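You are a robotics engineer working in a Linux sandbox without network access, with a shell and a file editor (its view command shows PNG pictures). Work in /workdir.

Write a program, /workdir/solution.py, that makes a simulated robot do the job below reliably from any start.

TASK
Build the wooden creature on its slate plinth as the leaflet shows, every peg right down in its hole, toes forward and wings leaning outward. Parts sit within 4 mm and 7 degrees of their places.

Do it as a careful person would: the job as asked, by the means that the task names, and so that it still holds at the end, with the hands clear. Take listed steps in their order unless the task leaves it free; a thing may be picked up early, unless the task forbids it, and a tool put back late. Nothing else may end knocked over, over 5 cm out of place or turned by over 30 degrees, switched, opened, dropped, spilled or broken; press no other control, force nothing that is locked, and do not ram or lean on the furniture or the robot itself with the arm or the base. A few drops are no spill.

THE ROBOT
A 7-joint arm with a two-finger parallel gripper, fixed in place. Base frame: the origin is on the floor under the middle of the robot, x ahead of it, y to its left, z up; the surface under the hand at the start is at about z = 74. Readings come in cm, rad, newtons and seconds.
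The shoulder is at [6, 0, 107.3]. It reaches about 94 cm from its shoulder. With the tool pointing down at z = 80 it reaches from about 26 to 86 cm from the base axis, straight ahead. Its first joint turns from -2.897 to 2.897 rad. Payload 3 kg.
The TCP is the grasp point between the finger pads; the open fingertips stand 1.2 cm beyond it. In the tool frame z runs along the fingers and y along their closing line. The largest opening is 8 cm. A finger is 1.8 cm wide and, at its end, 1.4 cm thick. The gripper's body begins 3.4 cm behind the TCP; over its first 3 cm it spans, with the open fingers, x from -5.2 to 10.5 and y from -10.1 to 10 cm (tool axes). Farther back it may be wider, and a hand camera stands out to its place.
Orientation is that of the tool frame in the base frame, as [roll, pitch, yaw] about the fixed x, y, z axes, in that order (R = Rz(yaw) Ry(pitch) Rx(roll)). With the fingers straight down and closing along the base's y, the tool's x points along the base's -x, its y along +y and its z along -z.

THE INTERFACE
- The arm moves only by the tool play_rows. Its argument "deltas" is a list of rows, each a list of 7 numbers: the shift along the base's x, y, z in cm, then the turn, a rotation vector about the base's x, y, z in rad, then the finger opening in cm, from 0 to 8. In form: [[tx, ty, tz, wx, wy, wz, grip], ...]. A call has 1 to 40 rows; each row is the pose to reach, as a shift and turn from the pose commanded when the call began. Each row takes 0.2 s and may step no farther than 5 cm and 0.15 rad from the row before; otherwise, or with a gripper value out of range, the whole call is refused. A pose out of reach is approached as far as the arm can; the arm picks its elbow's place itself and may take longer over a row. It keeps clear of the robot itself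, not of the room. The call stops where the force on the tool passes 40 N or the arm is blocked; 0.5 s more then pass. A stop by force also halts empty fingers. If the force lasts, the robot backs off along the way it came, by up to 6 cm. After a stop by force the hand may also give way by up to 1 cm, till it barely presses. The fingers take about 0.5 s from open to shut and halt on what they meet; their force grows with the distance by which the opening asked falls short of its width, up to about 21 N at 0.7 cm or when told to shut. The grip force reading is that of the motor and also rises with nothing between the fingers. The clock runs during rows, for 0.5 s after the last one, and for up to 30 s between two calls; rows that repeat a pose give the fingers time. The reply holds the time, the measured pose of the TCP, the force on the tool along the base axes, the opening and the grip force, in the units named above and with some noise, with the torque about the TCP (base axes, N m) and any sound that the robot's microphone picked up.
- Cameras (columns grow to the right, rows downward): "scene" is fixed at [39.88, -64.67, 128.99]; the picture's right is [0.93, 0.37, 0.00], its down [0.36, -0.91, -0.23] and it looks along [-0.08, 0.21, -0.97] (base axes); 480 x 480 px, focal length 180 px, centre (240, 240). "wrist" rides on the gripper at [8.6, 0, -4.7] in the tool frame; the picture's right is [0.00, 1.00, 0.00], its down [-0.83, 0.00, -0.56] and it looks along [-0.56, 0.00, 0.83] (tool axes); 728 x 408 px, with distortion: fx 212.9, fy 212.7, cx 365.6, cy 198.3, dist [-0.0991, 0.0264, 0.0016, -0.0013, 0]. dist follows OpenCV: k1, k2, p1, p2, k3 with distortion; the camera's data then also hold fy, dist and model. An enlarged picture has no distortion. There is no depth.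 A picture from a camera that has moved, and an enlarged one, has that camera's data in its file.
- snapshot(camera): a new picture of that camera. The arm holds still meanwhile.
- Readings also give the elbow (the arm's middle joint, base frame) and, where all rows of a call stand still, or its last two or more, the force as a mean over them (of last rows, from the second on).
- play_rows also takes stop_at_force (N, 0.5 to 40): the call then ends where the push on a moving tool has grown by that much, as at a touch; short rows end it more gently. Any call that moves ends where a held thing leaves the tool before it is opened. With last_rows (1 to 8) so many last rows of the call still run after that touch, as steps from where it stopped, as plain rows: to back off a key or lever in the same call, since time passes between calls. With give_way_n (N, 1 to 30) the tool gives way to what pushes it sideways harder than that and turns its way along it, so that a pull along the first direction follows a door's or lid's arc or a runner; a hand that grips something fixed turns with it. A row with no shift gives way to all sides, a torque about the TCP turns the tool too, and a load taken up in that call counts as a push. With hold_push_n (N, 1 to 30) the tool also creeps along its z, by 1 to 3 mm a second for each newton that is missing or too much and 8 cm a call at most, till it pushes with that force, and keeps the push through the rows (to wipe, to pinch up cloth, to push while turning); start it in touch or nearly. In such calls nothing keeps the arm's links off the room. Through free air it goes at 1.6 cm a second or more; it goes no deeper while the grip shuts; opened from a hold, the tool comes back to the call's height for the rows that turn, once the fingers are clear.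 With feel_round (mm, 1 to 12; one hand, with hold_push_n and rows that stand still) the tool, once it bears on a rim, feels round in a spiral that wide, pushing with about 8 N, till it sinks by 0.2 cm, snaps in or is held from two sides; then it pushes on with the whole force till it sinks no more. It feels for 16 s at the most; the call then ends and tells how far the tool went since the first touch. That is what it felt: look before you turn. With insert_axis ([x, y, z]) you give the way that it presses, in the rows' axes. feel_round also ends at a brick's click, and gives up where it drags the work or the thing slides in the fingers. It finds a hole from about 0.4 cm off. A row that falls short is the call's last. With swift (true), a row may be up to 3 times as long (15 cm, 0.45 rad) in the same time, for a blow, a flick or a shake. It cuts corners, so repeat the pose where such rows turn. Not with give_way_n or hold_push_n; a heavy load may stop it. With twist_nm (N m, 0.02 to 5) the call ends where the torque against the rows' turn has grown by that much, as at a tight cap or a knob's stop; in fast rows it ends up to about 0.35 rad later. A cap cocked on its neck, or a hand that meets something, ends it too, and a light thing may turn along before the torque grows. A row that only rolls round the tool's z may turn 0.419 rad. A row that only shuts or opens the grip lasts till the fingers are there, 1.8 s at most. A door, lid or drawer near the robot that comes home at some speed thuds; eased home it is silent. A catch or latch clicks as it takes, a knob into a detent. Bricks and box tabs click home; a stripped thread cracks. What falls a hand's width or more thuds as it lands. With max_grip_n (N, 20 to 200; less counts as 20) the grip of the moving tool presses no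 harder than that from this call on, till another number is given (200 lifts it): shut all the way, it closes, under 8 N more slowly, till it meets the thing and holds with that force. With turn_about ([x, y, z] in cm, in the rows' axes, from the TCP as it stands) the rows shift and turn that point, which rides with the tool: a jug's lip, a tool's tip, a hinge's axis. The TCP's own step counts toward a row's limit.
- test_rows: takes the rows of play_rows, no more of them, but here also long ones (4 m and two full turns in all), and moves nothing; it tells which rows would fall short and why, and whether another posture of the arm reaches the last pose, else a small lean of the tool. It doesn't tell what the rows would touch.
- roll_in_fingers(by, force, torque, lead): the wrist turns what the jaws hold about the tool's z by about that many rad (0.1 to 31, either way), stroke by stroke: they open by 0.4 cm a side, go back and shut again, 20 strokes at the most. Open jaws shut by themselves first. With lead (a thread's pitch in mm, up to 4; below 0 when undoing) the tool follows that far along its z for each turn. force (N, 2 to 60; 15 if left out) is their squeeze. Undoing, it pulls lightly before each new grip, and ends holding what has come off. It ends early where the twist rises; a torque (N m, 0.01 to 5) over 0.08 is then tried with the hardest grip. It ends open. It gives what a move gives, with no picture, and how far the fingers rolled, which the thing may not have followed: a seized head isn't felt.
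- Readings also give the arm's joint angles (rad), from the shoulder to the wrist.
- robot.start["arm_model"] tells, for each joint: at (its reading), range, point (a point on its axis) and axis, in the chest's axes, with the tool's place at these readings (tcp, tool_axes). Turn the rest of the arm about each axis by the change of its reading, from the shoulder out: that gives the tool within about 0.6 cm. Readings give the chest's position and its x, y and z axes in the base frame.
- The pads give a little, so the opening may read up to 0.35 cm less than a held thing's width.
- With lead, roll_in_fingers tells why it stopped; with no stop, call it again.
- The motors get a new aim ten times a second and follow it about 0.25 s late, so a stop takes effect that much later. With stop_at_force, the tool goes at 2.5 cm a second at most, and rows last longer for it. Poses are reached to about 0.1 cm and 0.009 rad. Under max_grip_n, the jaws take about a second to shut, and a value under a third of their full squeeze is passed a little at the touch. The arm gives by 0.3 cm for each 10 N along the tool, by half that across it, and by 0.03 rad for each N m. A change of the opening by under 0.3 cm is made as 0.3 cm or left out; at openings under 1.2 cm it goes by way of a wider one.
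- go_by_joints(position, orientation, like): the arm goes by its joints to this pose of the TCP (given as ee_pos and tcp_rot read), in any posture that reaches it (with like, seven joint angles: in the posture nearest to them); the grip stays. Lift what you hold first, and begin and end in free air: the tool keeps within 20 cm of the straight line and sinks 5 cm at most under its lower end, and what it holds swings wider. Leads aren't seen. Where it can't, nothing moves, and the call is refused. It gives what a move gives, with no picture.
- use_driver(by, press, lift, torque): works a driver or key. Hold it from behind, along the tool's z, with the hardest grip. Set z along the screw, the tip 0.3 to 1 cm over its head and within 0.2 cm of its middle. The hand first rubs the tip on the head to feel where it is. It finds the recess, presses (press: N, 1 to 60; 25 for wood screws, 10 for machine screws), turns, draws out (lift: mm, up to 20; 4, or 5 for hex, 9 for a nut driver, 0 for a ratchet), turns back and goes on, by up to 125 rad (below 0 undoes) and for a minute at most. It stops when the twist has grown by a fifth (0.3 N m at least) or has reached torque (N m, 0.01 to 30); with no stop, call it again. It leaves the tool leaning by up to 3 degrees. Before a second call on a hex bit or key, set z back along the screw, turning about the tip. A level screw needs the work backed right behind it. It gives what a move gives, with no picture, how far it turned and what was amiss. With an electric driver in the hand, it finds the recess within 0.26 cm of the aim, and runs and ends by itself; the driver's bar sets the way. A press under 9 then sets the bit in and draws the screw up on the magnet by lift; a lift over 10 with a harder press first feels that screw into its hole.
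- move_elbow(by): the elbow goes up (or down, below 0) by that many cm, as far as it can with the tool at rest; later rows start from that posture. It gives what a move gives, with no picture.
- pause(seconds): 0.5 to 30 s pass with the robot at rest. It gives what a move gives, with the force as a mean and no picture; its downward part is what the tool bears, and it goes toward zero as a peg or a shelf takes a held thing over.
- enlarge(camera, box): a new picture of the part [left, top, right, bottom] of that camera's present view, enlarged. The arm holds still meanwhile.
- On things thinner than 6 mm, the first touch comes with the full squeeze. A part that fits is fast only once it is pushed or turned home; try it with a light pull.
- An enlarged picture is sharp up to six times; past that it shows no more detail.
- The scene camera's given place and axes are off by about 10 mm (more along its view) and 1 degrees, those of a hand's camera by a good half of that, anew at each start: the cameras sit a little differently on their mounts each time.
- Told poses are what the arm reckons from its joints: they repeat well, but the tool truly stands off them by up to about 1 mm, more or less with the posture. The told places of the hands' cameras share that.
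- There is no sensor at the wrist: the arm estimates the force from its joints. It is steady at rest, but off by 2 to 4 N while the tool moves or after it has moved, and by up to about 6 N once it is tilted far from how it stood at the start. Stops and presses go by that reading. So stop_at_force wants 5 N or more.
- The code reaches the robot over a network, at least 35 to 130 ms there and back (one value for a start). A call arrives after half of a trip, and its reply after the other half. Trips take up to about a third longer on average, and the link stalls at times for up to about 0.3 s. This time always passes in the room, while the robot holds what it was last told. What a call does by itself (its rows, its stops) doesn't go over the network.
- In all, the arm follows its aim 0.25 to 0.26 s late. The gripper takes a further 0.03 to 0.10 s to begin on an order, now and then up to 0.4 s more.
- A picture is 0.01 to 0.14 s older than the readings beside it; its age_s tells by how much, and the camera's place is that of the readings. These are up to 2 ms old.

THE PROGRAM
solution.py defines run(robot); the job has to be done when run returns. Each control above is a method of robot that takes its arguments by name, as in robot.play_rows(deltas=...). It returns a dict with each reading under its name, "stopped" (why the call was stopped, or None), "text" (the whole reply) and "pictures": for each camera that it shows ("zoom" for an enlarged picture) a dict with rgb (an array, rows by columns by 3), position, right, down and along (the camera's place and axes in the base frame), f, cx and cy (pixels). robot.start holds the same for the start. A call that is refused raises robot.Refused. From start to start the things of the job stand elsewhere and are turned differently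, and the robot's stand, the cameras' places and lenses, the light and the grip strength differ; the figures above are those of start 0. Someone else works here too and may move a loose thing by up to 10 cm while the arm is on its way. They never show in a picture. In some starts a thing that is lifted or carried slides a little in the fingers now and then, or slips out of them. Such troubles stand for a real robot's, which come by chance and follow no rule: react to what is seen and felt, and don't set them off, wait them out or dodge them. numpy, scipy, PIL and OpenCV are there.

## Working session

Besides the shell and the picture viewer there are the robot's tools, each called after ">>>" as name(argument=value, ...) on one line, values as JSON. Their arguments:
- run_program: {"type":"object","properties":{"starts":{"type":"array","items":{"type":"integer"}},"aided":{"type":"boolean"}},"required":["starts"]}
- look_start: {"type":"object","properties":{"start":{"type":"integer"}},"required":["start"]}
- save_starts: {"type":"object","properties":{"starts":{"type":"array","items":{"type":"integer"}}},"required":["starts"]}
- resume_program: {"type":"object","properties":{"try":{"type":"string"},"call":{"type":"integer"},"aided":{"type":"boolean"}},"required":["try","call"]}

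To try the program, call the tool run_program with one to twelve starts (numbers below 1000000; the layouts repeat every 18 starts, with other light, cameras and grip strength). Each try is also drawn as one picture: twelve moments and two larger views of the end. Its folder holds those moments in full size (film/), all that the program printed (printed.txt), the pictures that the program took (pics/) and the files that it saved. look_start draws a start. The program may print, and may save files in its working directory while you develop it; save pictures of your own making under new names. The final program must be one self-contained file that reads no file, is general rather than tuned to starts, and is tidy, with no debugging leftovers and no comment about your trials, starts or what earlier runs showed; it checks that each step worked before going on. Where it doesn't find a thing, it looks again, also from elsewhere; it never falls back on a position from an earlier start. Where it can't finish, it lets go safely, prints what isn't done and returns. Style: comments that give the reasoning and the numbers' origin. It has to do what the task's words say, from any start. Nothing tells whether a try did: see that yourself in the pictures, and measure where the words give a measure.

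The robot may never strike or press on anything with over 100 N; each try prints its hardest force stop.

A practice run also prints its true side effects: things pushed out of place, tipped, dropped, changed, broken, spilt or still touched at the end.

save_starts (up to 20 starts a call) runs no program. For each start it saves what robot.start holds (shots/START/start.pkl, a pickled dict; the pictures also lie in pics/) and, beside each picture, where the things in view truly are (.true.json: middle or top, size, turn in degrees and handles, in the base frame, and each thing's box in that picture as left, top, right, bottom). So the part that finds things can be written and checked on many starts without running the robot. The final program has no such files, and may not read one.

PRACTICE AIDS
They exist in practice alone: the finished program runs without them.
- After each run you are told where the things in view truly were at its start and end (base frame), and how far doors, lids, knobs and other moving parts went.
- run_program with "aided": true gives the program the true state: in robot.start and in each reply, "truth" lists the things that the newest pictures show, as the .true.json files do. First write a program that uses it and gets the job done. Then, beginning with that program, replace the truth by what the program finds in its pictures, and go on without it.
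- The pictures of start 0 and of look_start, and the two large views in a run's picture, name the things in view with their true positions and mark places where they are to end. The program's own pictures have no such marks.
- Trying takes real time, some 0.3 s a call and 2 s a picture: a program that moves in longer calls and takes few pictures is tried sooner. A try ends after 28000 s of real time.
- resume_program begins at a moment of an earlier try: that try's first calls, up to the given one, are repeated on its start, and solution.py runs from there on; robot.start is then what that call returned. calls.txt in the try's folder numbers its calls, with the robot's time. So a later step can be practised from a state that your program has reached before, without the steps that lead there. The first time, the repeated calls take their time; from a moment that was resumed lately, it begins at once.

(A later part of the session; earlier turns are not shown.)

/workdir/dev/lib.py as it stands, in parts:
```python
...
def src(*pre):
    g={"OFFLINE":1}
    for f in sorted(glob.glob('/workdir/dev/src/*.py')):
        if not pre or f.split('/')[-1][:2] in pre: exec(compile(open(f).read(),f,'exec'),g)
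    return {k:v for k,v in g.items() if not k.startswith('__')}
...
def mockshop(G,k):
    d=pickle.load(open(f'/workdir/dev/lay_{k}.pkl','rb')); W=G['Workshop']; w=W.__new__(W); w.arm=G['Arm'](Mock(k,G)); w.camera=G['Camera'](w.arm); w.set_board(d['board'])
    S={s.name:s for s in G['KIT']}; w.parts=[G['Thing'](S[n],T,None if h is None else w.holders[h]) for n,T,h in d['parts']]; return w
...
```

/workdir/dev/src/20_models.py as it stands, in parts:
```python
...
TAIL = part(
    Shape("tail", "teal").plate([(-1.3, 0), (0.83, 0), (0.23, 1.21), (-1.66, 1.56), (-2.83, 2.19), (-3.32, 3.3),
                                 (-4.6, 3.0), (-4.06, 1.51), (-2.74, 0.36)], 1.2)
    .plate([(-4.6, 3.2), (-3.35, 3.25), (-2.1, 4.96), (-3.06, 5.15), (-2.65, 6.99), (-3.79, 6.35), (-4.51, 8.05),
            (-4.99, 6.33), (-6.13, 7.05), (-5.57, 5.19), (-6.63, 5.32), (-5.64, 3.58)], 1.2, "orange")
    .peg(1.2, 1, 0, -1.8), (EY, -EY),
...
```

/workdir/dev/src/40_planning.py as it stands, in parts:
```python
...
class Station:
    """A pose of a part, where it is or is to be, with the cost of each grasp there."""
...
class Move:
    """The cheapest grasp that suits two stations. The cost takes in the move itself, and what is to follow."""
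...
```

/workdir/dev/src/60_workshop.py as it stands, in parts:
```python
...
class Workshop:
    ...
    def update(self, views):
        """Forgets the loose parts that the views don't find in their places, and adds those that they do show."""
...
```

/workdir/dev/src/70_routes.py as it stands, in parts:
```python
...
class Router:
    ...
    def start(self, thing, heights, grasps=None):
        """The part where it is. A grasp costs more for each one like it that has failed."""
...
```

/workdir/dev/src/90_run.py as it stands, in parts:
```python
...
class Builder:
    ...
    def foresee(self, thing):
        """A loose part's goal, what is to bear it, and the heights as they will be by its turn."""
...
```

```bash
cd /workdir; cat dev/src/60_workshop.py; cat dev/recorder.py dev/build.sh dev/ed.py
```

```text
# ---------------------------------------------------------------------------- what is where

def usual(shape, T):
    """Where two poses look alike, these parts are more likely to be upright."""
    return 0.85 if shape in (BODY, HEAD, TAIL, RED_CREST, ORANGE_CREST) and T[2, 2] < 0.8 else 1.0


class Workshop:
    """The robot's picture of the board and the parts, kept up to date by looking."""

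    def __init__(self, robot):
        self.arm = Arm(robot)
        self.camera = Camera(self.arm)
        self.parts, self.calibrated = [], False

    def set_board(self, board):
        self.board, self.holders = board, board_fittings(board)
        self.plinth = Thing(PLINTH, shifted(board, PLINTH_HEIGHT * EZ))
        self.furniture = Heights(board, [Thing(BOARD, board), Thing(SURROUNDINGS, board), *self.holders])

    def things(self, without=None):
        return [thing for thing in (self.plinth, *self.holders, *self.parts) if thing is not without]

    def heights(self, without=None):
        return self.furniture.plus([thing for thing in (self.plinth, *self.parts) if thing is not without])

    def floor(self, points):
        """The height of table, mat or plinth under these places."""
        x, y, _ = carry(inverse(self.board), points).T
        on_mat = (x > BOARD_X[0]) & (x < BOARD_X[1]) & (y > BOARD_Y[0]) & (y < BOARD_Y[1])
        on_plinth = np.all(np.abs(carry(inverse(self.plinth.T), points)[..., :2]) < (8.5, 4.8), axis=-1)
        return np.where(on_plinth, MAT + PLINTH_HEIGHT, np.where(on_mat, MAT, TABLE))

    def unexplored(self):
        """Until the parts are found, the tallest one (the tail in its holder) may be anywhere."""
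        return self.heights().plus([Thing(Shape("parts", "any").box((-50, 50), (-30, 40), (0, 10.5)).done(10.0), self.board)])

    def board_views(self):
        """Wide pictures, first the one at hand, then from high up all around."""
        yield View(self.arm.robot.start["pictures"]["scene"])
        for azimuth in (0, -0.7, 0.7, -1.4, 1.4):
            self.arm.move(shifted(self.arm.T, (115 - self.arm.T[2, 3]) * EZ), 4)
            self.arm.move(pose(Kinematics.SHOULDER + 48 * level(azimuth) + 8 * EZ, turn(azimuth * EZ) @ DOWN), 4)
            yield View(self.arm.robot.snapshot(camera="wrist")["pictures"]["wrist"])

    def find_plinth(self):
        """Finds the board, then calibrates the wrist camera on the plinth's edges and holes."""
        for wide in self.board_views():
            board, score = find_board(wide)
            if score < 0.7:
                continue
            self.set_board(board)
            target, heights = self.plinth.T[:3, 3], self.unexplored()
            view = self.camera.look(target, slanting(radial(target), 0.2), 26, 13, heights)
            plinth, score = find_plinth(view, self.plinth.T, 6) if view else (None, 0)
            if score > 0.12:
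                break
        else:
            raise Trouble("the plinth is not to be seen")
        mat = view.project(carry(plinth, np.stack(np.broadcast_arrays(
            np.arange(-18, 18.0)[:, None], np.arange(-14, -6.0), -PLINTH_HEIGHT), -1)))[0]
        self.camera.grey = np.median(view.sample(mat, view.raw)[view.shows(mat)], 0)
        view.balance(self.camera.grey)
        self.set_board(shifted(plinth, -PLINTH_HEIGHT * EZ))
        views, target = [], plinth[:3, 3]
        # Sideways steps show how the camera is turned, turns of the hand where it sits: (yaw, pitch, azimuth, tilt).
        for yaw, pitch, azimuth, tilt in ((0, 0, 1.2, 0.6), (0, 0, -1.2, 0.6), (0, -0.3, 0, 0.85), (1.5, 0, 1.5, 0.3),
                                          (1.5, 0.5, 0, 0.3), (-1.5, 0.4, -1.5, 0), (-1.5, -0.25, -1.5, 0.7), (0, 0, 0, 0.4)):
            if view:
                near, score = find_plinth(view, plinth, 2)
                near, agree = fit(PLINTH, near, [view], spread=(1, 1, 1, 0.02, 0.02, 0.1))
                if agree > 0.4:
                    views.append((view, inverse(view.T) @ near))
                    self.camera.mount, plinth = calibrate(views, plinth, self.camera.mount)
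            R = turn((radial(target) + yaw) * EZ) @ turn(pitch * EY) @ DOWN
            view = self.camera.look(target, slanting(radial(target) + azimuth, tilt), 17, 9, heights, [R])
        if len(views) < 4:
            raise Trouble("the camera could not be calibrated")
        self.set_board(shifted(plinth, -PLINTH_HEIGHT * EZ))
        self.calibrated = True

    def follow_plinth(self):
        """Makes sure of the plinth's place. If it has been moved, so has all that is built on it."""
        old, built = self.plinth.T, [thing for thing in self.parts if thing.seat]
        views = [view for azimuth in (0.9, -0.9) for view in [self.camera.look(
            old[:3, 3], slanting(radial(old[:3, 3]) + azimuth, 0.4), 38, 20, self.unexplored())] if view]
        if not views or fit(PLINTH, old, views, built, (0.15,), np.full(6, 0.001))[1] > 0.5:
            return
        (_, _, light), places = from_above(views[0], old, 0.4, 25)
        _, i, j, angle = best_match([-light.clip(-0.4, 0)], [contrast([(-8.5, 8.5, -4.8, 4.8)], [(-11, 11, -7, 7)], 0.4, 13)],
                                    np.arange(-12, 13) * 0.05)
        fits = [fit(PLINTH, T, views, [Thing(thing.shape, T @ inverse(old) @ thing.T) for thing in built],
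                    (0.8, 0.5, 0.3, 0.15), (1, 1, 0.01, 0.001, 0.001, 0.1))
                for T in [old] + [pose(places[i, j] + (x, y, 0), old[:3, :3] @ turn(angle * EZ)) for x in (-1, 0, 1) for y in (-1, 0, 1)]]
        T, agree = max(fits, key=lambda f: f[1])
        log("PLINTH", round(agree, 2), show(T, old))  # DEV
        if agree > 0.5:
            for thing in (self.plinth, *built):
                thing.T = T @ inverse(old) @ thing.T

    def wide_views(self, targets, azimuth=0.0):
        """A picture of 15 cm to all sides of each target."""
        heights, views = self.unexplored(), []
        for target in targets:
            tilt = 0.45 if azimuth else 0.35 if np.linalg.norm(target[:2]) > 65 else 0.1
            turns = [turn((heading(self.board) - np.pi / 2) * EZ) @ turn(pitch * EY) @ DOWN for pitch in (0.25, 0)]
            sight = slanting(radial(target) + azimuth, tilt)
            views.append(self.camera.look(target, sight, 28, 15, heights, turns) or self.camera.look(target, sight, 28, 15, heights))
        return [view for view in views if view]

    def survey_views(self, azimuth=0.0):
        """Overlapping pictures of the board and of the table around it."""
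        return self.wide_views(carry(self.board, [(x, y, 0) for x, y in (
            (-30, 8), (-30, -15), (0, -15), (30, -15), (30, 8), (15, 24), (-15, 24))]), azimuth)

    def close_views(self, target, field, count=3):
        """Pictures of a place from well apart, out of those that the arm can get."""
        heights, views = self.heights(), []
        sights = [(1.45, 0.55), (0, 0.75), (-1.45, 0.55), (0.7, 0.7), (-0.7, 0.7), (0, 0.2), (2.6, 0.4), (-2.6, 0.4)]
        if (target - self.arm.T[:3, 3]) @ level(radial(target) + np.pi / 2) < 0:
            sights[0], sights[2] = sights[2], sights[0]
        for azimuth, tilt in sights:
            if len(views) < count:
                views += filter(None, [self.camera.look(target, slanting(radial(target) + azimuth, tilt),
                                                        max(14, 1.7 * field + 3), field, heights)])
        if not views:
            raise Trouble("the camera can't get near enough")
        return views

    def spots(self, view, colour, known):
        """Where the view shows paint of this colour that the known things do not account for."""
        cm = view.f / (view.T[2, 3] - MAT)
        mask = view.mask(colour) * ~view.covered([*known, *view.blockers], int(0.4 * cm))
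        mask = cv2.GaussianBlur(mask, (0, 0), 0.45 * cm)
        rows, columns = np.nonzero((mask > 0.4) & (mask >= cv2.dilate(mask, np.ones((int(2.5 * cm) | 1,) * 2))))
        places = view.on_level(np.c_[columns, rows], MAT + 1)
        # The leaflet, the shirt and the books carry pictures of the creature.
        free = (self.furniture.top(places) < MAT + 2.2) & (np.linalg.norm(places - view.T[:3, 3], axis=1) < 48)
        return thinned(places[free], 1.5)

    def recognise(self, shapes, spot, views, others, hints=()):
        """For each of the shapes, its best fit near the spot, as (score, Thing); the best first.

        hints are things that may well be there.
        """
        def merit(view):
            pixel, depth = view.project(spot)
            return view.shows(pixel, 2 * view.f / depth) * view.f / depth * unit(view.T[:3, 3] - spot)[2] ** 2

        views = sorted((view for view in views if view.shows(view.project(spot)[0])), key=merit, reverse=True)[:3]
        if not views:
            return []
        floor, perch = float(self.floor(spot)), float(self.furniture.top(spot, -1))
        floors = [floor] + [perch] * (shapes[0] in WINGS and perch > floor + 1)      # a wing may lie on top of a holder
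        guesses = sorted(((score * usual(shape, T), Thing(shape, T)) for shape in shapes for z in floors
                          for score, T in silhouette_guesses(views[0], shape, spot, z)), key=lambda g: -g[0])
        hints = [*hints, *(Thing(shape, holder.T, holder) for holder in self.holders for shape in shapes if shape in
                           holder.takes and np.linalg.norm(carry(holder.T, shape.middle)[:2] - spot[:2]) < 6)]
        best = {}
        for k, (promise, guess) in enumerate([(1, hint) for hint in hints] + guesses[:24]):
            so_far = max([0, *(score for score, _ in best.values())])
            if promise < 0.3 or so_far > 0.65 and (k > len(hints) + 6 or promise < guesses[0][0] - 0.2):
                break
            score, thing = self.refit(guess, views, others, (0.7, 0.4, 0.25, 0.15))
            if score > best.get(guess.shape, (0,))[0]:
                best[guess.shape] = score, thing
        return sorted(best.values(), key=lambda b: -b[0])

    def refit(self, guess, views, others, reaches):
        """Fits a loose part; gives the score and the part anew."""
        if guess.into:
            T, agree = fit(guess.shape, guess.T, views, others, reaches, (0.2, 0.2, 0.07, 0.02, 0.02, 0.04), frame=guess.T)
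        else:
            T, agree = fit(guess.shape, guess.T, views, others, reaches, (1, 1, 0.7, 0.2, 0.2, 0.3), floor=self.floor)
        thing, skin = Thing(guess.shape, T, guess.into), carry(T, guess.shape.skin(0.4))
        score = agree * paint_share(guess.shape, T, views, others) * usual(guess.shape, T)
        if not guess.into:      # it neither sinks into things nor floats above them
            off = max((self.floor(skin) - skin[:, 2]).max(), (skin[:, 2] - np.maximum(self.floor(skin), self.furniture.top(skin))).min(), 0)
            score /= 1 + off ** 2 + any(overlap(thing, holder) for holder in self.holders)
        return score, thing

    def lacking(self, parts):
        lacking = list(KIT)
        for thing in parts:
            lacking.remove(thing.shape)
        return lacking

    def take_stock(self, views):
        """Adds the parts that are not yet known and show in the views."""
        for colour in ("teal", "purple", "red", "orange", "yellow", "cream"):
            shapes = [shape for shape in dict.fromkeys(self.lacking(self.parts)) if shape.colour == colour]
            found, sure, tried = [], [], []
            for view in views if shapes else ():
                for spot in self.spots(view, colour, self.parts):
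                    pixel = np.round(view.project(spot)[0]).astype(int)
                    if view.covered(sure, 3)[pixel[1], pixel[0]] or any(np.linalg.norm(spot - t) < 1.5 for t in tried):
                        continue
                    tried.append(spot)
                    fits = self.recognise(shapes, spot, views, self.things() + sure)
                    found += fits
                    sure += [thing for score, thing in fits[:1] if score > 0.65]
            for score, thing in sorted(found, key=lambda f: -f[0]):
                if (score > 0.35 and thing.shape in self.lacking(self.parts)
                        and not any(overlap(thing, other) for other in self.parts)):
                    thing.score = score  # DEV
                    self.parts.append(thing)
            self.dev_found = getattr(self, "dev_found", []) + found  # DEV

    def update(self, views):
        """Forgets the loose parts that the views don't find in their places, and adds those that they do show."""
        for thing in [thing for thing in self.parts if not thing.seat]:
            showing = [view for view in views if view.shows(view.project(carry(thing.T, thing.shape.corners))[0]).all()]
            if showing and self.refit(thing, showing, self.things(without=thing), (0.2, 0.15))[0] < 0.45:
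                log("  forgets", thing.shape.name, thing.middle.round(1))  # DEV
                self.parts.remove(thing)
        self.take_stock(views)

    def search(self, near=None):
        """Looks for parts that are lacking: around a place, then all over, then all over from the sides."""
        if near is not None:
            spot = np.r_[near[:2], MAT]
            self.update([view for azimuth in (1.4, -1.4) for view in self.wide_views([spot], azimuth)])
        for azimuth in (0, 1.3, -1.3):
            if self.lacking(self.parts):
                self.update(self.survey_views(azimuth))
        log("searched, lacking", [s.name for s in self.lacking(self.parts)])  # DEV




# DEV ONLY
import pickle, time, traceback, base64, zlib
_run = run
STATE = None
_SEATS = [s for st in STEPS for s in st]
def dump_state(b):
    w = b.shop; T = w.things()
    return dict(board=w.board, plinth=w.plinth.T, mount=w.camera.mount, grey=w.camera.grey, told=w.camera.told, grip=float(w.arm.grip),
                parts=[(p.shape.name, p.T, T.index(p.into) if p.into in T else None, _SEATS.index(p.seat) if p.seat else None, p in b.checked) for p in w.parts])
def load_state(robot, d):
    w = Workshop(robot); w.calibrated = True; w.set_board(d['board']); w.plinth.T = d['plinth']
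    w.camera.mount, w.camera.grey, w.camera.told, w.arm.grip = d['mount'], d['grey'], d['told'], d['grip']; S = {s.name: s for s in KIT}
    w.parts = [Thing(S[p[0]], p[1]) for p in d['parts']]; T = w.things(); b = Builder(w)
    for t, p in zip(w.parts, d['parts']):
        t.into, t.seat = None if p[2] is None else T[p[2]], None if p[3] is None else _SEATS[p[3]]
        if p[4]: b.checked.add(t)
    return b
class _Log:
    def __init__(s): s.n, s.f = 0, open('rec.pkl', 'wb')
    def __len__(s): return s.n
    def append(s, x): pickle.dump(x, s.f); s.f.flush(); s.n += 1
class _Rec:
    def __init__(s, r):
        s._r, s.start, s.Refused, s.states = r, r.start, r.Refused, {}
        if STATE:
            s.start = dict(STATE['start'], **STATE['last']); s.start['pictures'] = {k: dict(p, rgb=np.zeros((408, 728, 3), 'u1')) for k, p in STATE['start']['pictures'].items()}
        s.log = _Log(); [s.log.append(x) for x in [('start', {}, _Rec.pack(s.start))] + [('skip', {}, '')] * (STATE['call'] if STATE else 0)]
    def snapshot(s, b): s.states[len(s.log) - 1] = dump_state(b); pickle.dump(s.states, open('states.pkl', 'wb'))
    @staticmethod
    def pack(rep):
        rep = dict(rep); rep['pictures'] = {k: dict(p, rgb=cv2.imencode('.png', p['rgb'], [16, 1])[1]) for k, p in (rep.get('pictures') or {}).items()}; return rep
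    def __getattr__(s, n):
        def f(**kw):
            try: rep = getattr(s._r, n)(**kw)
            except s.Refused as e: s.log.append((n, kw, str(e))); log('    REFUSED', n, str(e)[:150]); raise
            s.log.append((n, kw, s.pack(rep)))
            for line in rep['text'].split('\n'):
                if 'leant' in line or 'sound' in line or 'heard' in line: log('    !!', line[:150])
            return rep
        return f
def run(robot):
    r = _Rec(robot); globals()['REC'] = r; t0 = time.time(); c0 = time.process_time()
    try:
        if STATE:
            b = load_state(r, STATE['state']); globals().get('resumed', Builder.build)(b); print('left', [s[0].name for st in b.open_seats() for s in st])
        else: _run(r)
    except Exception: traceback.print_exc(file=sys.stdout, limit=-4); traceback.print_exc(file=LOG)
    finally:
        import resource; print('wall', round(time.time() - t0), 'cpu', round(time.process_time() - c0), 'MB', resource.getrusage(0).ru_maxrss // 1024)
_take = Hand.take
GRASPS = []
def _logged_take(self, views):
    try: return _take(self, views)
    finally: pickle.dump(GRASPS, open('grasps.pkl', 'wb'))
Hand.take = _logged_take
#!/bin/bash
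# build.sh [final|extra.py]
cd /workdir
if [ "$1" = final ]; then cat dev/src/*.py | grep -v '# DEV$' | cat -s | python -c "
import sys,re; s=sys.stdin.read(); s=re.sub(r'\n+(?=(class |def |# -----|@))(?<!\n\n\n)',lambda m:'\n\n\n' if len(m.group(0))>1 else m.group(0),s); s=re.sub(r'(# -{20,} .*)\n+',r'\1\n\n',s); sys.stdout.write(s)" > solution.py
else cat dev/src/*.py dev/recorder.py > solution.py; [ -n "$1" ] && cat "$1" >> solution.py; fi
python -c "import ast;ast.parse(open('solution.py').read())" && wc -l solution.py
def sub(f,a,b,n=1):
    import glob
    f=glob.glob(f'/workdir/dev/src/{f}*')[0]
    s=open(f).read(); assert s.count(a)>=1,(f,a); assert n!=1 or s.count(a)==1,('many',f,a); open(f,'w').write(s.replace(a,b))
def cut(f,a,b,new):
    """replaces from the start of a up to the start of b"""
    import glob
    f=glob.glob(f'/workdir/dev/src/{f}*')[0]
    s=open(f).read(); assert s.count(a)==1,(f,a,s.count(a)); i=s.index(a); j=s.index(b,i+1) if b else len(s); open(f,'w').write(s[:i]+new+s[j:])
```

```bash
cd /workdir; ls runs | tail -30; grep -h "MOVE tail" runs/0{14,15,17,18,20,21}_*/log.txt | cut -c1-100 | sort | uniq -c | sort -k5 | head -50; cat runs/029_*/printed.txt | cut -c1-220
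```

```text
020_start27
021_start1
021_start10
021_start11
021_start12
021_start13
021_start14
021_start15
021_start16
021_start17
021_start23
021_start24
021_start26
022_start23
023_start23
024_start23
025_start23
026_start23
027_start23
028_start17
029_start11
029_start13
029_start14
029_start15
029_start17
029_start2
029_start3
029_start5
029_start7
029_start9
      1 [405] MOVE tail 4.2 p0 g0.7 lev0.4 tilt [30, 30] c0.4/0.4 -> body
      1 [393] MOVE tail 4.4 p3 w1.2 g1.8 t0/0 c0.1/0.1 body
      1 [398] MOVE tail 4.4 p3 w1.2 g1.8 t0/0 c0.1/0.1 body
      1 [442] MOVE tail 4.4 p3 w1.2 g1.8 t0/0 c0.1/0.1 body
      1 [446] MOVE tail 4.4 p3 w1.2 g1.8 t0/0 c0.1/0.1 body
      1 [451] MOVE tail 4.4 p3 w1.2 g1.8 t0/0 c0.1/0.1 body
      1 [452] MOVE tail 4.4 p3 w1.2 g1.8 t0/0 c0.1/0.1 body
      1 [454] MOVE tail 4.4 p3 w1.2 g1.8 t0/0 c0.1/0.1 body
      1 [455] MOVE tail 4.4 p3 w1.2 g1.8 t0/0 c0.1/0.1 body
      1 [469] MOVE tail 4.4 p3 w1.2 g1.8 t0/0 c0.1/0.1 body
      1 [522] MOVE tail 4.4 p3 w1.2 g1.8 t0/0 c0.1/0.1 body
      1 [525] MOVE tail 4.4 p3 w1.2 g1.8 t0/0 c0.1/0.1 body
      1 [526] MOVE tail 4.4 p3 w1.2 g1.8 t0/0 c0.1/0.1 body
      1 [588] MOVE tail 4.4 p3 w1.2 g1.8 t0/0 c0.1/0.1 body
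      2 [413] MOVE tail 4.4 p3 w1.2 g1.8 t0/0 c0.1/0.1 body
      2 [439] MOVE tail 4.4 p3 w1.2 g1.8 t0/0 c0.1/0.1 body
      1 [511] MOVE tail 4.4 p3 w1.2 g1.8 t0/1 c0.1/0.1 body
      1 [475] MOVE tail 5.7 p0 g0.7 lev0.4 tilt [30, 30] c1.9/0.4 -> body
      1 [485] MOVE tail 5.7 p0 g0.7 lev0.4 tilt [30, 30] c1.9/0.4 -> body
jolt two 0.11 [(0.16, 0.84), (0.07, 0.96)]
BIG fast 0.34 1.2  {'two': 24, 'fast': 19, 'slow': 16}
wall 448 cpu 14 MB 251
BIG fast 0.64 1.12  {'fast': 6}
wall 132 cpu 13 MB 250
BIG fast 0.04 2.19 stopped in row 1: the force on the tool passed its limit at 40 N (the  {'slow': 8, 'two': 8, 'fast': 1}
wall 196 cpu 14 MB 272
BIG slow 0.1 1.2 stopped in row 1: the force on the tool passed its limit at 40 N (the  {'slow': 2}
wall 109 cpu 12 MB 250
jolt fast 0.11 [(0.03, 0.93), (0.11, 0.86)]
BIG two 0.15 1.19 stopped in row 1: the force on the tool passed its limit at 40 N (the  {'slow': 16, 'two': 14, 'fast': 8}
wall 320 cpu 13 MB 250
jolt fast 0.07 [(0.16, 0.95), (0.1, 0.18)]
jolt slow 0.12 [(0.03, 0.95), (0.02, 0.18)]
jolt two 0.1 [(0.01, 0.95), (0.16, 0.19)]
jolt fast 0.13 [(0.39, 0.94), (0.3, 0.18)]
BIG slow 0.38 1.24  {'two': 24, 'fast': 24, 'slow': 22}
wall 523 cpu 13 MB 251
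jolt slow 0.1 [(0.21, 0.89), (0.04, 0.96)]
BIG two 0.16 1.21 stopped in row 1: the force on the tool passed its limit at 40 N (the  {'slow': 16, 'two': 10, 'fast': 8}
wall 281 cpu 14 MB 250
jolt slow 0.11 [(0.14, 0.68), (0.17, 0.73)]
BIG fast 0.52 1.22  {'slow': 8, 'two': 8, 'fast': 4}
wall 227 cpu 15 MB 250
jolt slow 0.09 [(0.17, 0.85), (0.14, 0.89)]
BIG two 0.07 1.19 stopped in row 1: the force on the tool passed its limit at 40 N (the  {'fast': 8, 'slow': 8, 'two': 2}
wall 215 cpu 13 MB 251
jolt two 0.11 [(0.12, 0.89), (0.06, 0.97)]
jolt fast 0.16 [(0.22, 0.96), (0.41, 0.92)]
BIG two 0.41 1.24 stopped in row 1: the force on the tool passed its limit at 129 N (the {'fast': 24, 'slow': 24, 'two': 17}
wall 457 cpu 14 MB 251
```

```bash
cd /workdir; grep -h "MOVE" runs/0{18,20,21}_*/log.txt | awk '{ $1=""; print }' | sed -E 's/ [0-9.]+ p(-?[0-9]) w([0-9.]+) g[0-9.]+ t[0-9]+\/[0-9]+ c[0-9.]+\/[0-9.]+ / p\1 /' | sort | uniq -c | sort -k3
```

```text
     16  MOVE body p0 plinth
      9  MOVE front leg inf p0 w2.4 g0.5 t90/2 cinf/0.1 plinth
     20  MOVE front leg p-1 table
     13  MOVE front leg p0 holder
     33  MOVE front leg p0 plinth
      5  MOVE front leg p0 table
      8  MOVE front leg p1 plinth
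      1  MOVE front leg p2 holder
     12  MOVE head p0 neck
      1  MOVE head p2 neck
     13  MOVE hind leg p0 plinth
     16  MOVE hind leg p2 plinth
      3  MOVE hind leg p3 plinth
      6  MOVE horn inf p0 w1.5 g0.7 t90/2 cinf/inf head
      2  MOVE horn inf p0 w1.5 g0.7 t91/2 cinf/inf head
     10  MOVE horn p-1 table
     22  MOVE horn p0 head
      1  MOVE horn p0 table
      4  MOVE left wing p-1 holder
     17  MOVE left wing p-1 table
     10  MOVE left wing p0 body
      4  MOVE left wing p1 body
     11  MOVE left wing p3 holder
      3  MOVE neck p-1 table
     14  MOVE neck p0 body
      4  MOVE neck p0 table
      1  MOVE neck p3 table
      1  MOVE orange crest inf p0 w0.7 g0.3 t90/0 cinf/inf body
      7  MOVE orange crest inf p0 w0.7 g0.3 t91/0 cinf/inf body
     16  MOVE orange crest p0 body
     16  MOVE red crest p0 body
      3  MOVE right wing inf p0 w0.6 g0.4 t84/16 cinf/0.3 body
     16  MOVE right wing p-1 table
      1  MOVE right wing p0 body
     12  MOVE right wing p3 body
      1  MOVE right wing p3 holder
     10  MOVE ruff p0 neck
      1  MOVE ruff p1 neck
     15  MOVE tail p3 body
```

```bash
cd /workdir/dev; cat rt2.py; cat lib.py | head -80; ls lay_*
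```

```text
# rt2.py K...: plays the planning through offline, with perfect moves
from lib import *
import time
G=src(); G0=G['Builder'].build.__globals__; globals().update(G); G0['log']=lambda *a: print(' ',k,*a) if 'in the way' in a[0] else None
for k in sys.argv[1:]:
    w=mockshop(G,int(k)); B=Builder(w); R=B.router; t0=time.time(); out=[]
    def fake(thing,views,move):
        out.append((thing.shape.name,move))
        if not np.isfinite(move.cost): raise Trouble('NONE')
        thing.T,thing.into=move.goal if move.firm else shifted(move.goal,-spare(thing.shape,move.into)*EZ),move.into
    def seat_it(thing,seat): thing.seat=seat
    B.move=fake; B.inspect=lambda t:None; B.check_seat=seat_it; n=0
    while B.open_seats():
        thing,seat=B.next_job(); out.clear()
        try:
            if seat: B.install(thing,seat)
            else: B.checked.add(thing); B.make_way(thing)
        except Trouble: pass
        n+=len(out)
        if out and (len(out)>1 or out[0][1].cost>6.5 or not seat): print(k,'' if seat else 'EARLY',thing.shape.name,' | '.join(('' if nm==thing.shape.name else nm+' ')+m.dev for nm,m in out),flush=True)
        if seat and not thing.seat: print(k,'FAILED',thing.shape.name); thing.T,thing.seat,thing.into=B.goal(seat)[1],seat,None
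    print(k,'moves',n,'time',round(time.time()-t0),flush=True)
import sys,glob,pickle
sys.path.insert(0,'/workdir/dev')
def src(*pre):
    g={"OFFLINE":1}
    for f in sorted(glob.glob('/workdir/dev/src/*.py')):
        if not pre or f.split('/')[-1][:2] in pre: exec(compile(open(f).read(),f,'exec'),g)
    return {k:v for k,v in g.items() if not k.startswith('__')}
import numpy as np, cv2
np.set_printoptions(suppress=True,linewidth=200,precision=3)
from rect import tile
def pics(run):
    L=pickle.load(open(f'/workdir/runs/{run}/log.pkl','rb')); P=[]
    for r in L:
        p=list(r['pictures'].values())[0]; p['tag']=r.get('tag'); p['q']=r.get('q'); P.append(p)
    return P
def overlay(G,view,items,reach=.1,sc=1.5,crop=True,pad=25):
    im=np.clip(cv2.resize(view.rgb,None,fx=sc,fy=sc)*1.3,0,255).astype('u1')[...,::-1].copy(); U=[]
    for shape,T in items:
        k,at,found,n,w=G['match_edges'](view,shape,T,reach); u=view.project(G['carry'](T,at))[0]; U.append(u)
        for a,b,ww in zip(u,found,w):
            ok=ww>.3 and np.linalg.norm(a-b)*view.project(T[:3,3])[1]/view.f<.06
            cv2.circle(im,tuple(((a+.5)*sc*16-8).astype(int)),20,(0,255,0) if ok else (0,0,255),-1,cv2.LINE_AA,4)
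    U=np.vstack(U)
    if crop and len(U):
        a=np.maximum((U.min(0)*sc-pad).astype(int),0); b=(U.max(0)*sc+pad).astype(int); im=im[a[1]:b[1],a[0]:b[0]]
    return im
def sheet(ims,h=300,W=1700,out='/workdir/dev/t.png'):
    rows=[[]];w=0
    for i in ims:
        s=min(h/i.shape[0],2*h/i.shape[1]); i=cv2.resize(i,None,fx=s,fy=s,interpolation=cv2.INTER_AREA); c=np.zeros((h+1,i.shape[1]+2,3),'u1'); c[:i.shape[0],:i.shape[1]]=i[:h+1]
        if w+c.shape[1]>W: rows.append([]); w=0
        rows[-1].append(c); w+=c.shape[1]
    cv2.imwrite(out,tile([np.hstack(r) for r in rows],1))
class Refused(Exception): pass
class Done(BaseException): pass
def unpack(rep):
    rep=dict(rep); rep['pictures']={k:dict(p,rgb=cv2.imdecode(p['rgb'],1)) for k,p in rep['pictures'].items()}; return rep
def rundir(n): a,b=str(n).split(':'); return glob.glob(f'/workdir/runs/{int(a):03d}_start{b}')[0]
class Replay:
    Refused=Refused
    def __init__(s,n,stop=None):
        s.log=load_rec(rundir(n)); s.start=unpack(s.log[0][2]); s.k=0; s.stop=stop
    def __getattr__(s,n):
        def f(**kw):
            s.k+=1
            if s.k>=len(s.log) or (s.stop and s.k>s.stop): raise Done()
            m,kw0,rep=s.log[s.k]
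            if m!=n: print('DIVERGED at',s.k,n,m); raise Done()
            if isinstance(rep,str): raise Refused(rep)
            return unpack(rep)
        return f
class Mock:
    """perfect kinematics, pictures are the start's"""
    Refused=Refused
    def __init__(s,n,G):
        s.start=pickle.load(open(f'/workdir/shots/{n}/start.pkl','rb')); s.G=G; s.k=G['Kinematics'](s.start); s.r=dict(s.start); s.calls=0
        s.T=G['pose'](s.r['ee_pos'],G['Rotation'].from_euler('xyz',s.r['tcp_rot']).as_matrix()); s.q=np.array([s.r['joint angles']])
    def rep(s):
        s.calls+=1; return dict(s.r,ee_pos=s.T[:3,3].tolist(),tcp_rot=s.G['Rotation'].from_matrix(s.T[:3,:3]).as_euler('xyz').tolist(),**{'joint angles':s.q[0].tolist()})
    def go(s,deltas):
        G=s.G; q=s.q; ok=True
        for d in deltas:
            T=G['pose'](s.T[:3,3]+d[:3],G['turn'](d[3:6])@s.T[:3,:3]); q,st=s.k.solve(T[None],q,10); ok&=bool(st[0])
        return T,q,ok
    def play_rows(s,deltas,**kw):
        assert 0<len(deltas)<=40
        P=[np.eye(4)]+[s.G['pose'](d[:3],s.G['turn'](d[3:6])) for d in deltas]
        for a,b in zip(P,P[1:]): d,w=s.G['apart'](a,b); assert d<=5 and w<=.15,(d,w)
        s.T,s.q,ok=s.go(deltas); s.r['opening']=deltas[-1][6]; return s.rep()
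    def test_rows(s,deltas): s.calls+=1; return dict(text='ok' if s.go(deltas)[2] else 'would fall short')
    def go_by_joints(s,position,orientation,like):
        G=s.G; s.T=G['pose'](position,G['Rotation'].from_euler('xyz',orientation).as_matrix()); s.q=np.array([like]); print('by joints'); return s.rep()
    def move_elbow(s,by): s.q=s.k.solve(s.T[None],s.q,20,True)[0]; return s.rep()
    def enlarge(s,camera,box): s.calls+=1; return dict(pictures=dict(zoom=s.start['pictures']['wrist']))

def truth(n):
    L=pickle.load(open('/workdir/dev/layouts.pkl','rb'))[int(str(n).split(':')[-1])%18]; return list(L.values())
def draw(G,view,things,sc=1,col=(255,255,255),im=None):
    if im is None: im=np.clip(cv2.resize(view.rgb,None,fx=sc,fy=sc)*1.3,0,255).astype('u1')[...,::-1].copy()
    for t in things:
lay_0.pkl
lay_1.pkl
lay_12.pkl
lay_13.pkl
lay_14.pkl
lay_15.pkl
lay_16.pkl
lay_17.pkl
lay_2.pkl
lay_3.pkl
lay_4.pkl
lay_5.pkl
lay_6.pkl
lay_7.pkl
lay_8.pkl
lay_9.pkl
```

```bash
cd /workdir/dev; sed -n 80,140p lib.py; cat > tp.py <<'E'
from lib import *
G=src(); globals().update(G)
for k in (0,3,5,13):
    w=mockshop(G,k); B=Builder(w); R=B.router
    for shape in (TAIL,):
        t=next(p for p in w.parts if p.shape is shape); goal,bearer,later=B.foresee(t)
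        here=R.start(t,later); there=Station(shape,goal,later,R.kinematics,bearer)
        for p in range(5):
            m=Move(here,there,np.where(here.grasps.dev_pinches==p,0,np.inf)); print(k,shape.name,m.dev,m.on_part[:3,3].round(2),m.on_part[:3,2].round(2),m.on_part[:3,0].round(1))
E
OMP_NUM_THREADS=1 python tp.py
```

```text
    for t in things:
        k,at,_=G['visible_edges'](view,t.shape,t.T); u=view.project(G['carry'](t.T,at))[0]
        for a in u: cv2.circle(im,tuple(((a+.5)*sc*16-8).astype(int)),9,col,-1,cv2.LINE_AA,4)
    return im
def report(G,shop,n):
    T=truth(n)
    for p in shop.parts:
        d,t=min(((np.linalg.norm(p.middle-t['centre']),t) for t in T),key=lambda x:x[0]); tilt=np.degrees(np.arccos(p.T[2,2]))
        bad=d>.35 or p.shape.name not in t['name'] or abs(tilt-t['tilt'])>5
        if bad or getattr(p,'score',1)<.6: print('  ',p.shape.name,p.middle.round(1),'score',round(getattr(p,'score',0),2),'|',t['name'],round(d,2),'tilt',round(tilt),t['tilt'],'BAD' if bad else '')
    print(n,'lacking',[s.name for s in shop.lacking(shop.parts)])
def mockshop(G,k):
    d=pickle.load(open(f'/workdir/dev/lay_{k}.pkl','rb')); W=G['Workshop']; w=W.__new__(W); w.arm=G['Arm'](Mock(k,G)); w.camera=G['Camera'](w.arm); w.set_board(d['board'])
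    S={s.name:s for s in G['KIT']}; w.parts=[G['Thing'](S[n],T,None if h is None else w.holders[h]) for n,T,h in d['parts']]; return w
def at_call(G,n,call):
    """Builder with the last snapshot before the call and the arm as at the call"""
    d=rundir(n); L=load_rec(d); S=pickle.load(open(d+'/states.pkl','rb')); c=max(k for k in S if k<call); s=S[c]
    R=Replay.__new__(Replay); R.log=L; R.start=unpack(L[0][2]); R.k=call; R.stop=None
    W=G['Workshop']; w=W.__new__(W); w.arm=G['Arm'](R); w.camera=G['Camera'](w.arm); w.set_board(s['board']); w.plinth.T=s['plinth']
    w.camera.mount,w.camera.grey,w.camera.told=s['mount'],s['grey'],s['told']; N={x.name:x for x in G['KIT']}; seats=[x for st in G['STEPS'] for x in st]
    w.parts=[G['Thing'](N[p[0]],p[1]) for p in s['parts']]; T=w.things(); b=G['Builder'](w)
    for t,p in zip(w.parts,s['parts']):
        t.into,t.seat=None if p[2] is None else T[p[2]],None if p[3] is None else seats[p[3]]
        if p[4]: b.checked.add(t)
    nm,kw,r=next(x for x in L[call::-1] if not isinstance(x[2],str) and x[2].get('ee_pos') is not None and x[0]!='test_rows')
    w.arm.note(r); w.arm.grip=kw['deltas'][-1][6] if 'deltas' in kw else r['opening']
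    return b

def load_rec(d):
    f=open(d+'/rec.pkl','rb'); L=[]
    while True:
        try: x=pickle.load(f)
        except Exception: return L
        if isinstance(x,list): return x
        L.append(x)
0 tail inf p0 w1.2 g0.5 t31/30 cinf/inf body [-0.2   0.    1.32] [-0.5   0.   -0.87] [-0.9 -0.   0.5]
0 tail 5.4 p1 w1.2 g1.3 t31/30 c1.2/0.4 body [-1.27  0.    1.91] [-0.5   0.   -0.87] [-0.9 -0.   0.5]
0 tail inf p0 w1.2 g0.5 t31/30 cinf/inf body [-0.2   0.    1.32] [-0.5   0.   -0.87] [-0.9 -0.   0.5]
0 tail 4.4 p3 w1.2 g1.8 t1/0 c0.1/0.1 body [-4.2  0.   5.2] [ 0.  0. -1.] [-1.  0.  0.]
0 tail inf p0 w1.2 g0.5 t31/30 cinf/inf body [-0.2   0.    1.32] [-0.5   0.   -0.87] [-0.9 -0.   0.5]
3 tail 5.0 p0 w1.2 g0.9 t31/30 c1.2/0.4 body [-0.7  -0.    1.95] [-0.5  -0.   -0.87] [-0.9 -0.   0.5]
3 tail 5.4 p1 w1.2 g1.3 t31/30 c1.2/0.4 body [-1.28  0.    1.91] [-0.5  -0.   -0.87] [-0.9 -0.   0.5]
3 tail inf p0 w1.2 g0.5 t31/30 cinf/inf body [-0.2  -0.    1.32] [-0.5  -0.   -0.87] [-0.9 -0.   0.5]
3 tail 4.4 p3 w1.2 g1.8 t1/0 c0.1/0.1 body [-4.2 -0.   5.2] [ 0.  0. -1.] [ 1.  0. -0.]
3 tail inf p0 w1.2 g0.5 t31/30 cinf/inf body [-0.2  -0.    1.32] [-0.5  -0.   -0.87] [-0.9 -0.   0.5]
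5 tail inf p0 w1.2 g0.5 t31/30 cinf/inf body [-0.2  -0.    1.32] [-0.5  -0.   -0.87] [-0.9 -0.   0.5]
5 tail inf p0 w1.2 g0.5 t31/30 cinf/inf body [-0.2  -0.    1.32] [-0.5  -0.   -0.87] [-0.9 -0.   0.5]
5 tail inf p0 w1.2 g0.5 t31/30 cinf/inf body [-0.2  -0.    1.32] [-0.5  -0.   -0.87] [-0.9 -0.   0.5]
5 tail 4.4 p3 w1.2 g1.8 t1/0 c0.1/0.1 body [-4.2 -0.   5.2] [ 0.  0. -1.] [ 1.  0. -0.]
5 tail inf p0 w1.2 g0.5 t31/30 cinf/inf body [-0.2  -0.    1.32] [-0.5  -0.   -0.87] [-0.9 -0.   0.5]
13 tail inf p0 w1.2 g0.5 t31/30 cinf/inf body [-0.2  -0.    1.32] [-0.5  -0.   -0.87] [-0.9 -0.   0.5]
13 tail inf p0 w1.2 g0.5 t31/30 cinf/inf body [-0.2  -0.    1.32] [-0.5  -0.   -0.87] [-0.9 -0.   0.5]
13 tail inf p0 w1.2 g0.5 t31/30 cinf/inf body [-0.2  -0.    1.32] [-0.5  -0.   -0.87] [-0.9 -0.   0.5]
13 tail 4.4 p3 w1.2 g1.8 t1/0 c0.1/0.1 body [-4.2 -0.   5.2] [ 0. -0. -1.] [ 1.  0. -0.]
13 tail inf p0 w1.2 g0.5 t31/30 cinf/inf body [-0.2  -0.    1.32] [-0.5  -0.   -0.87] [-0.9 -0.   0.5]
```

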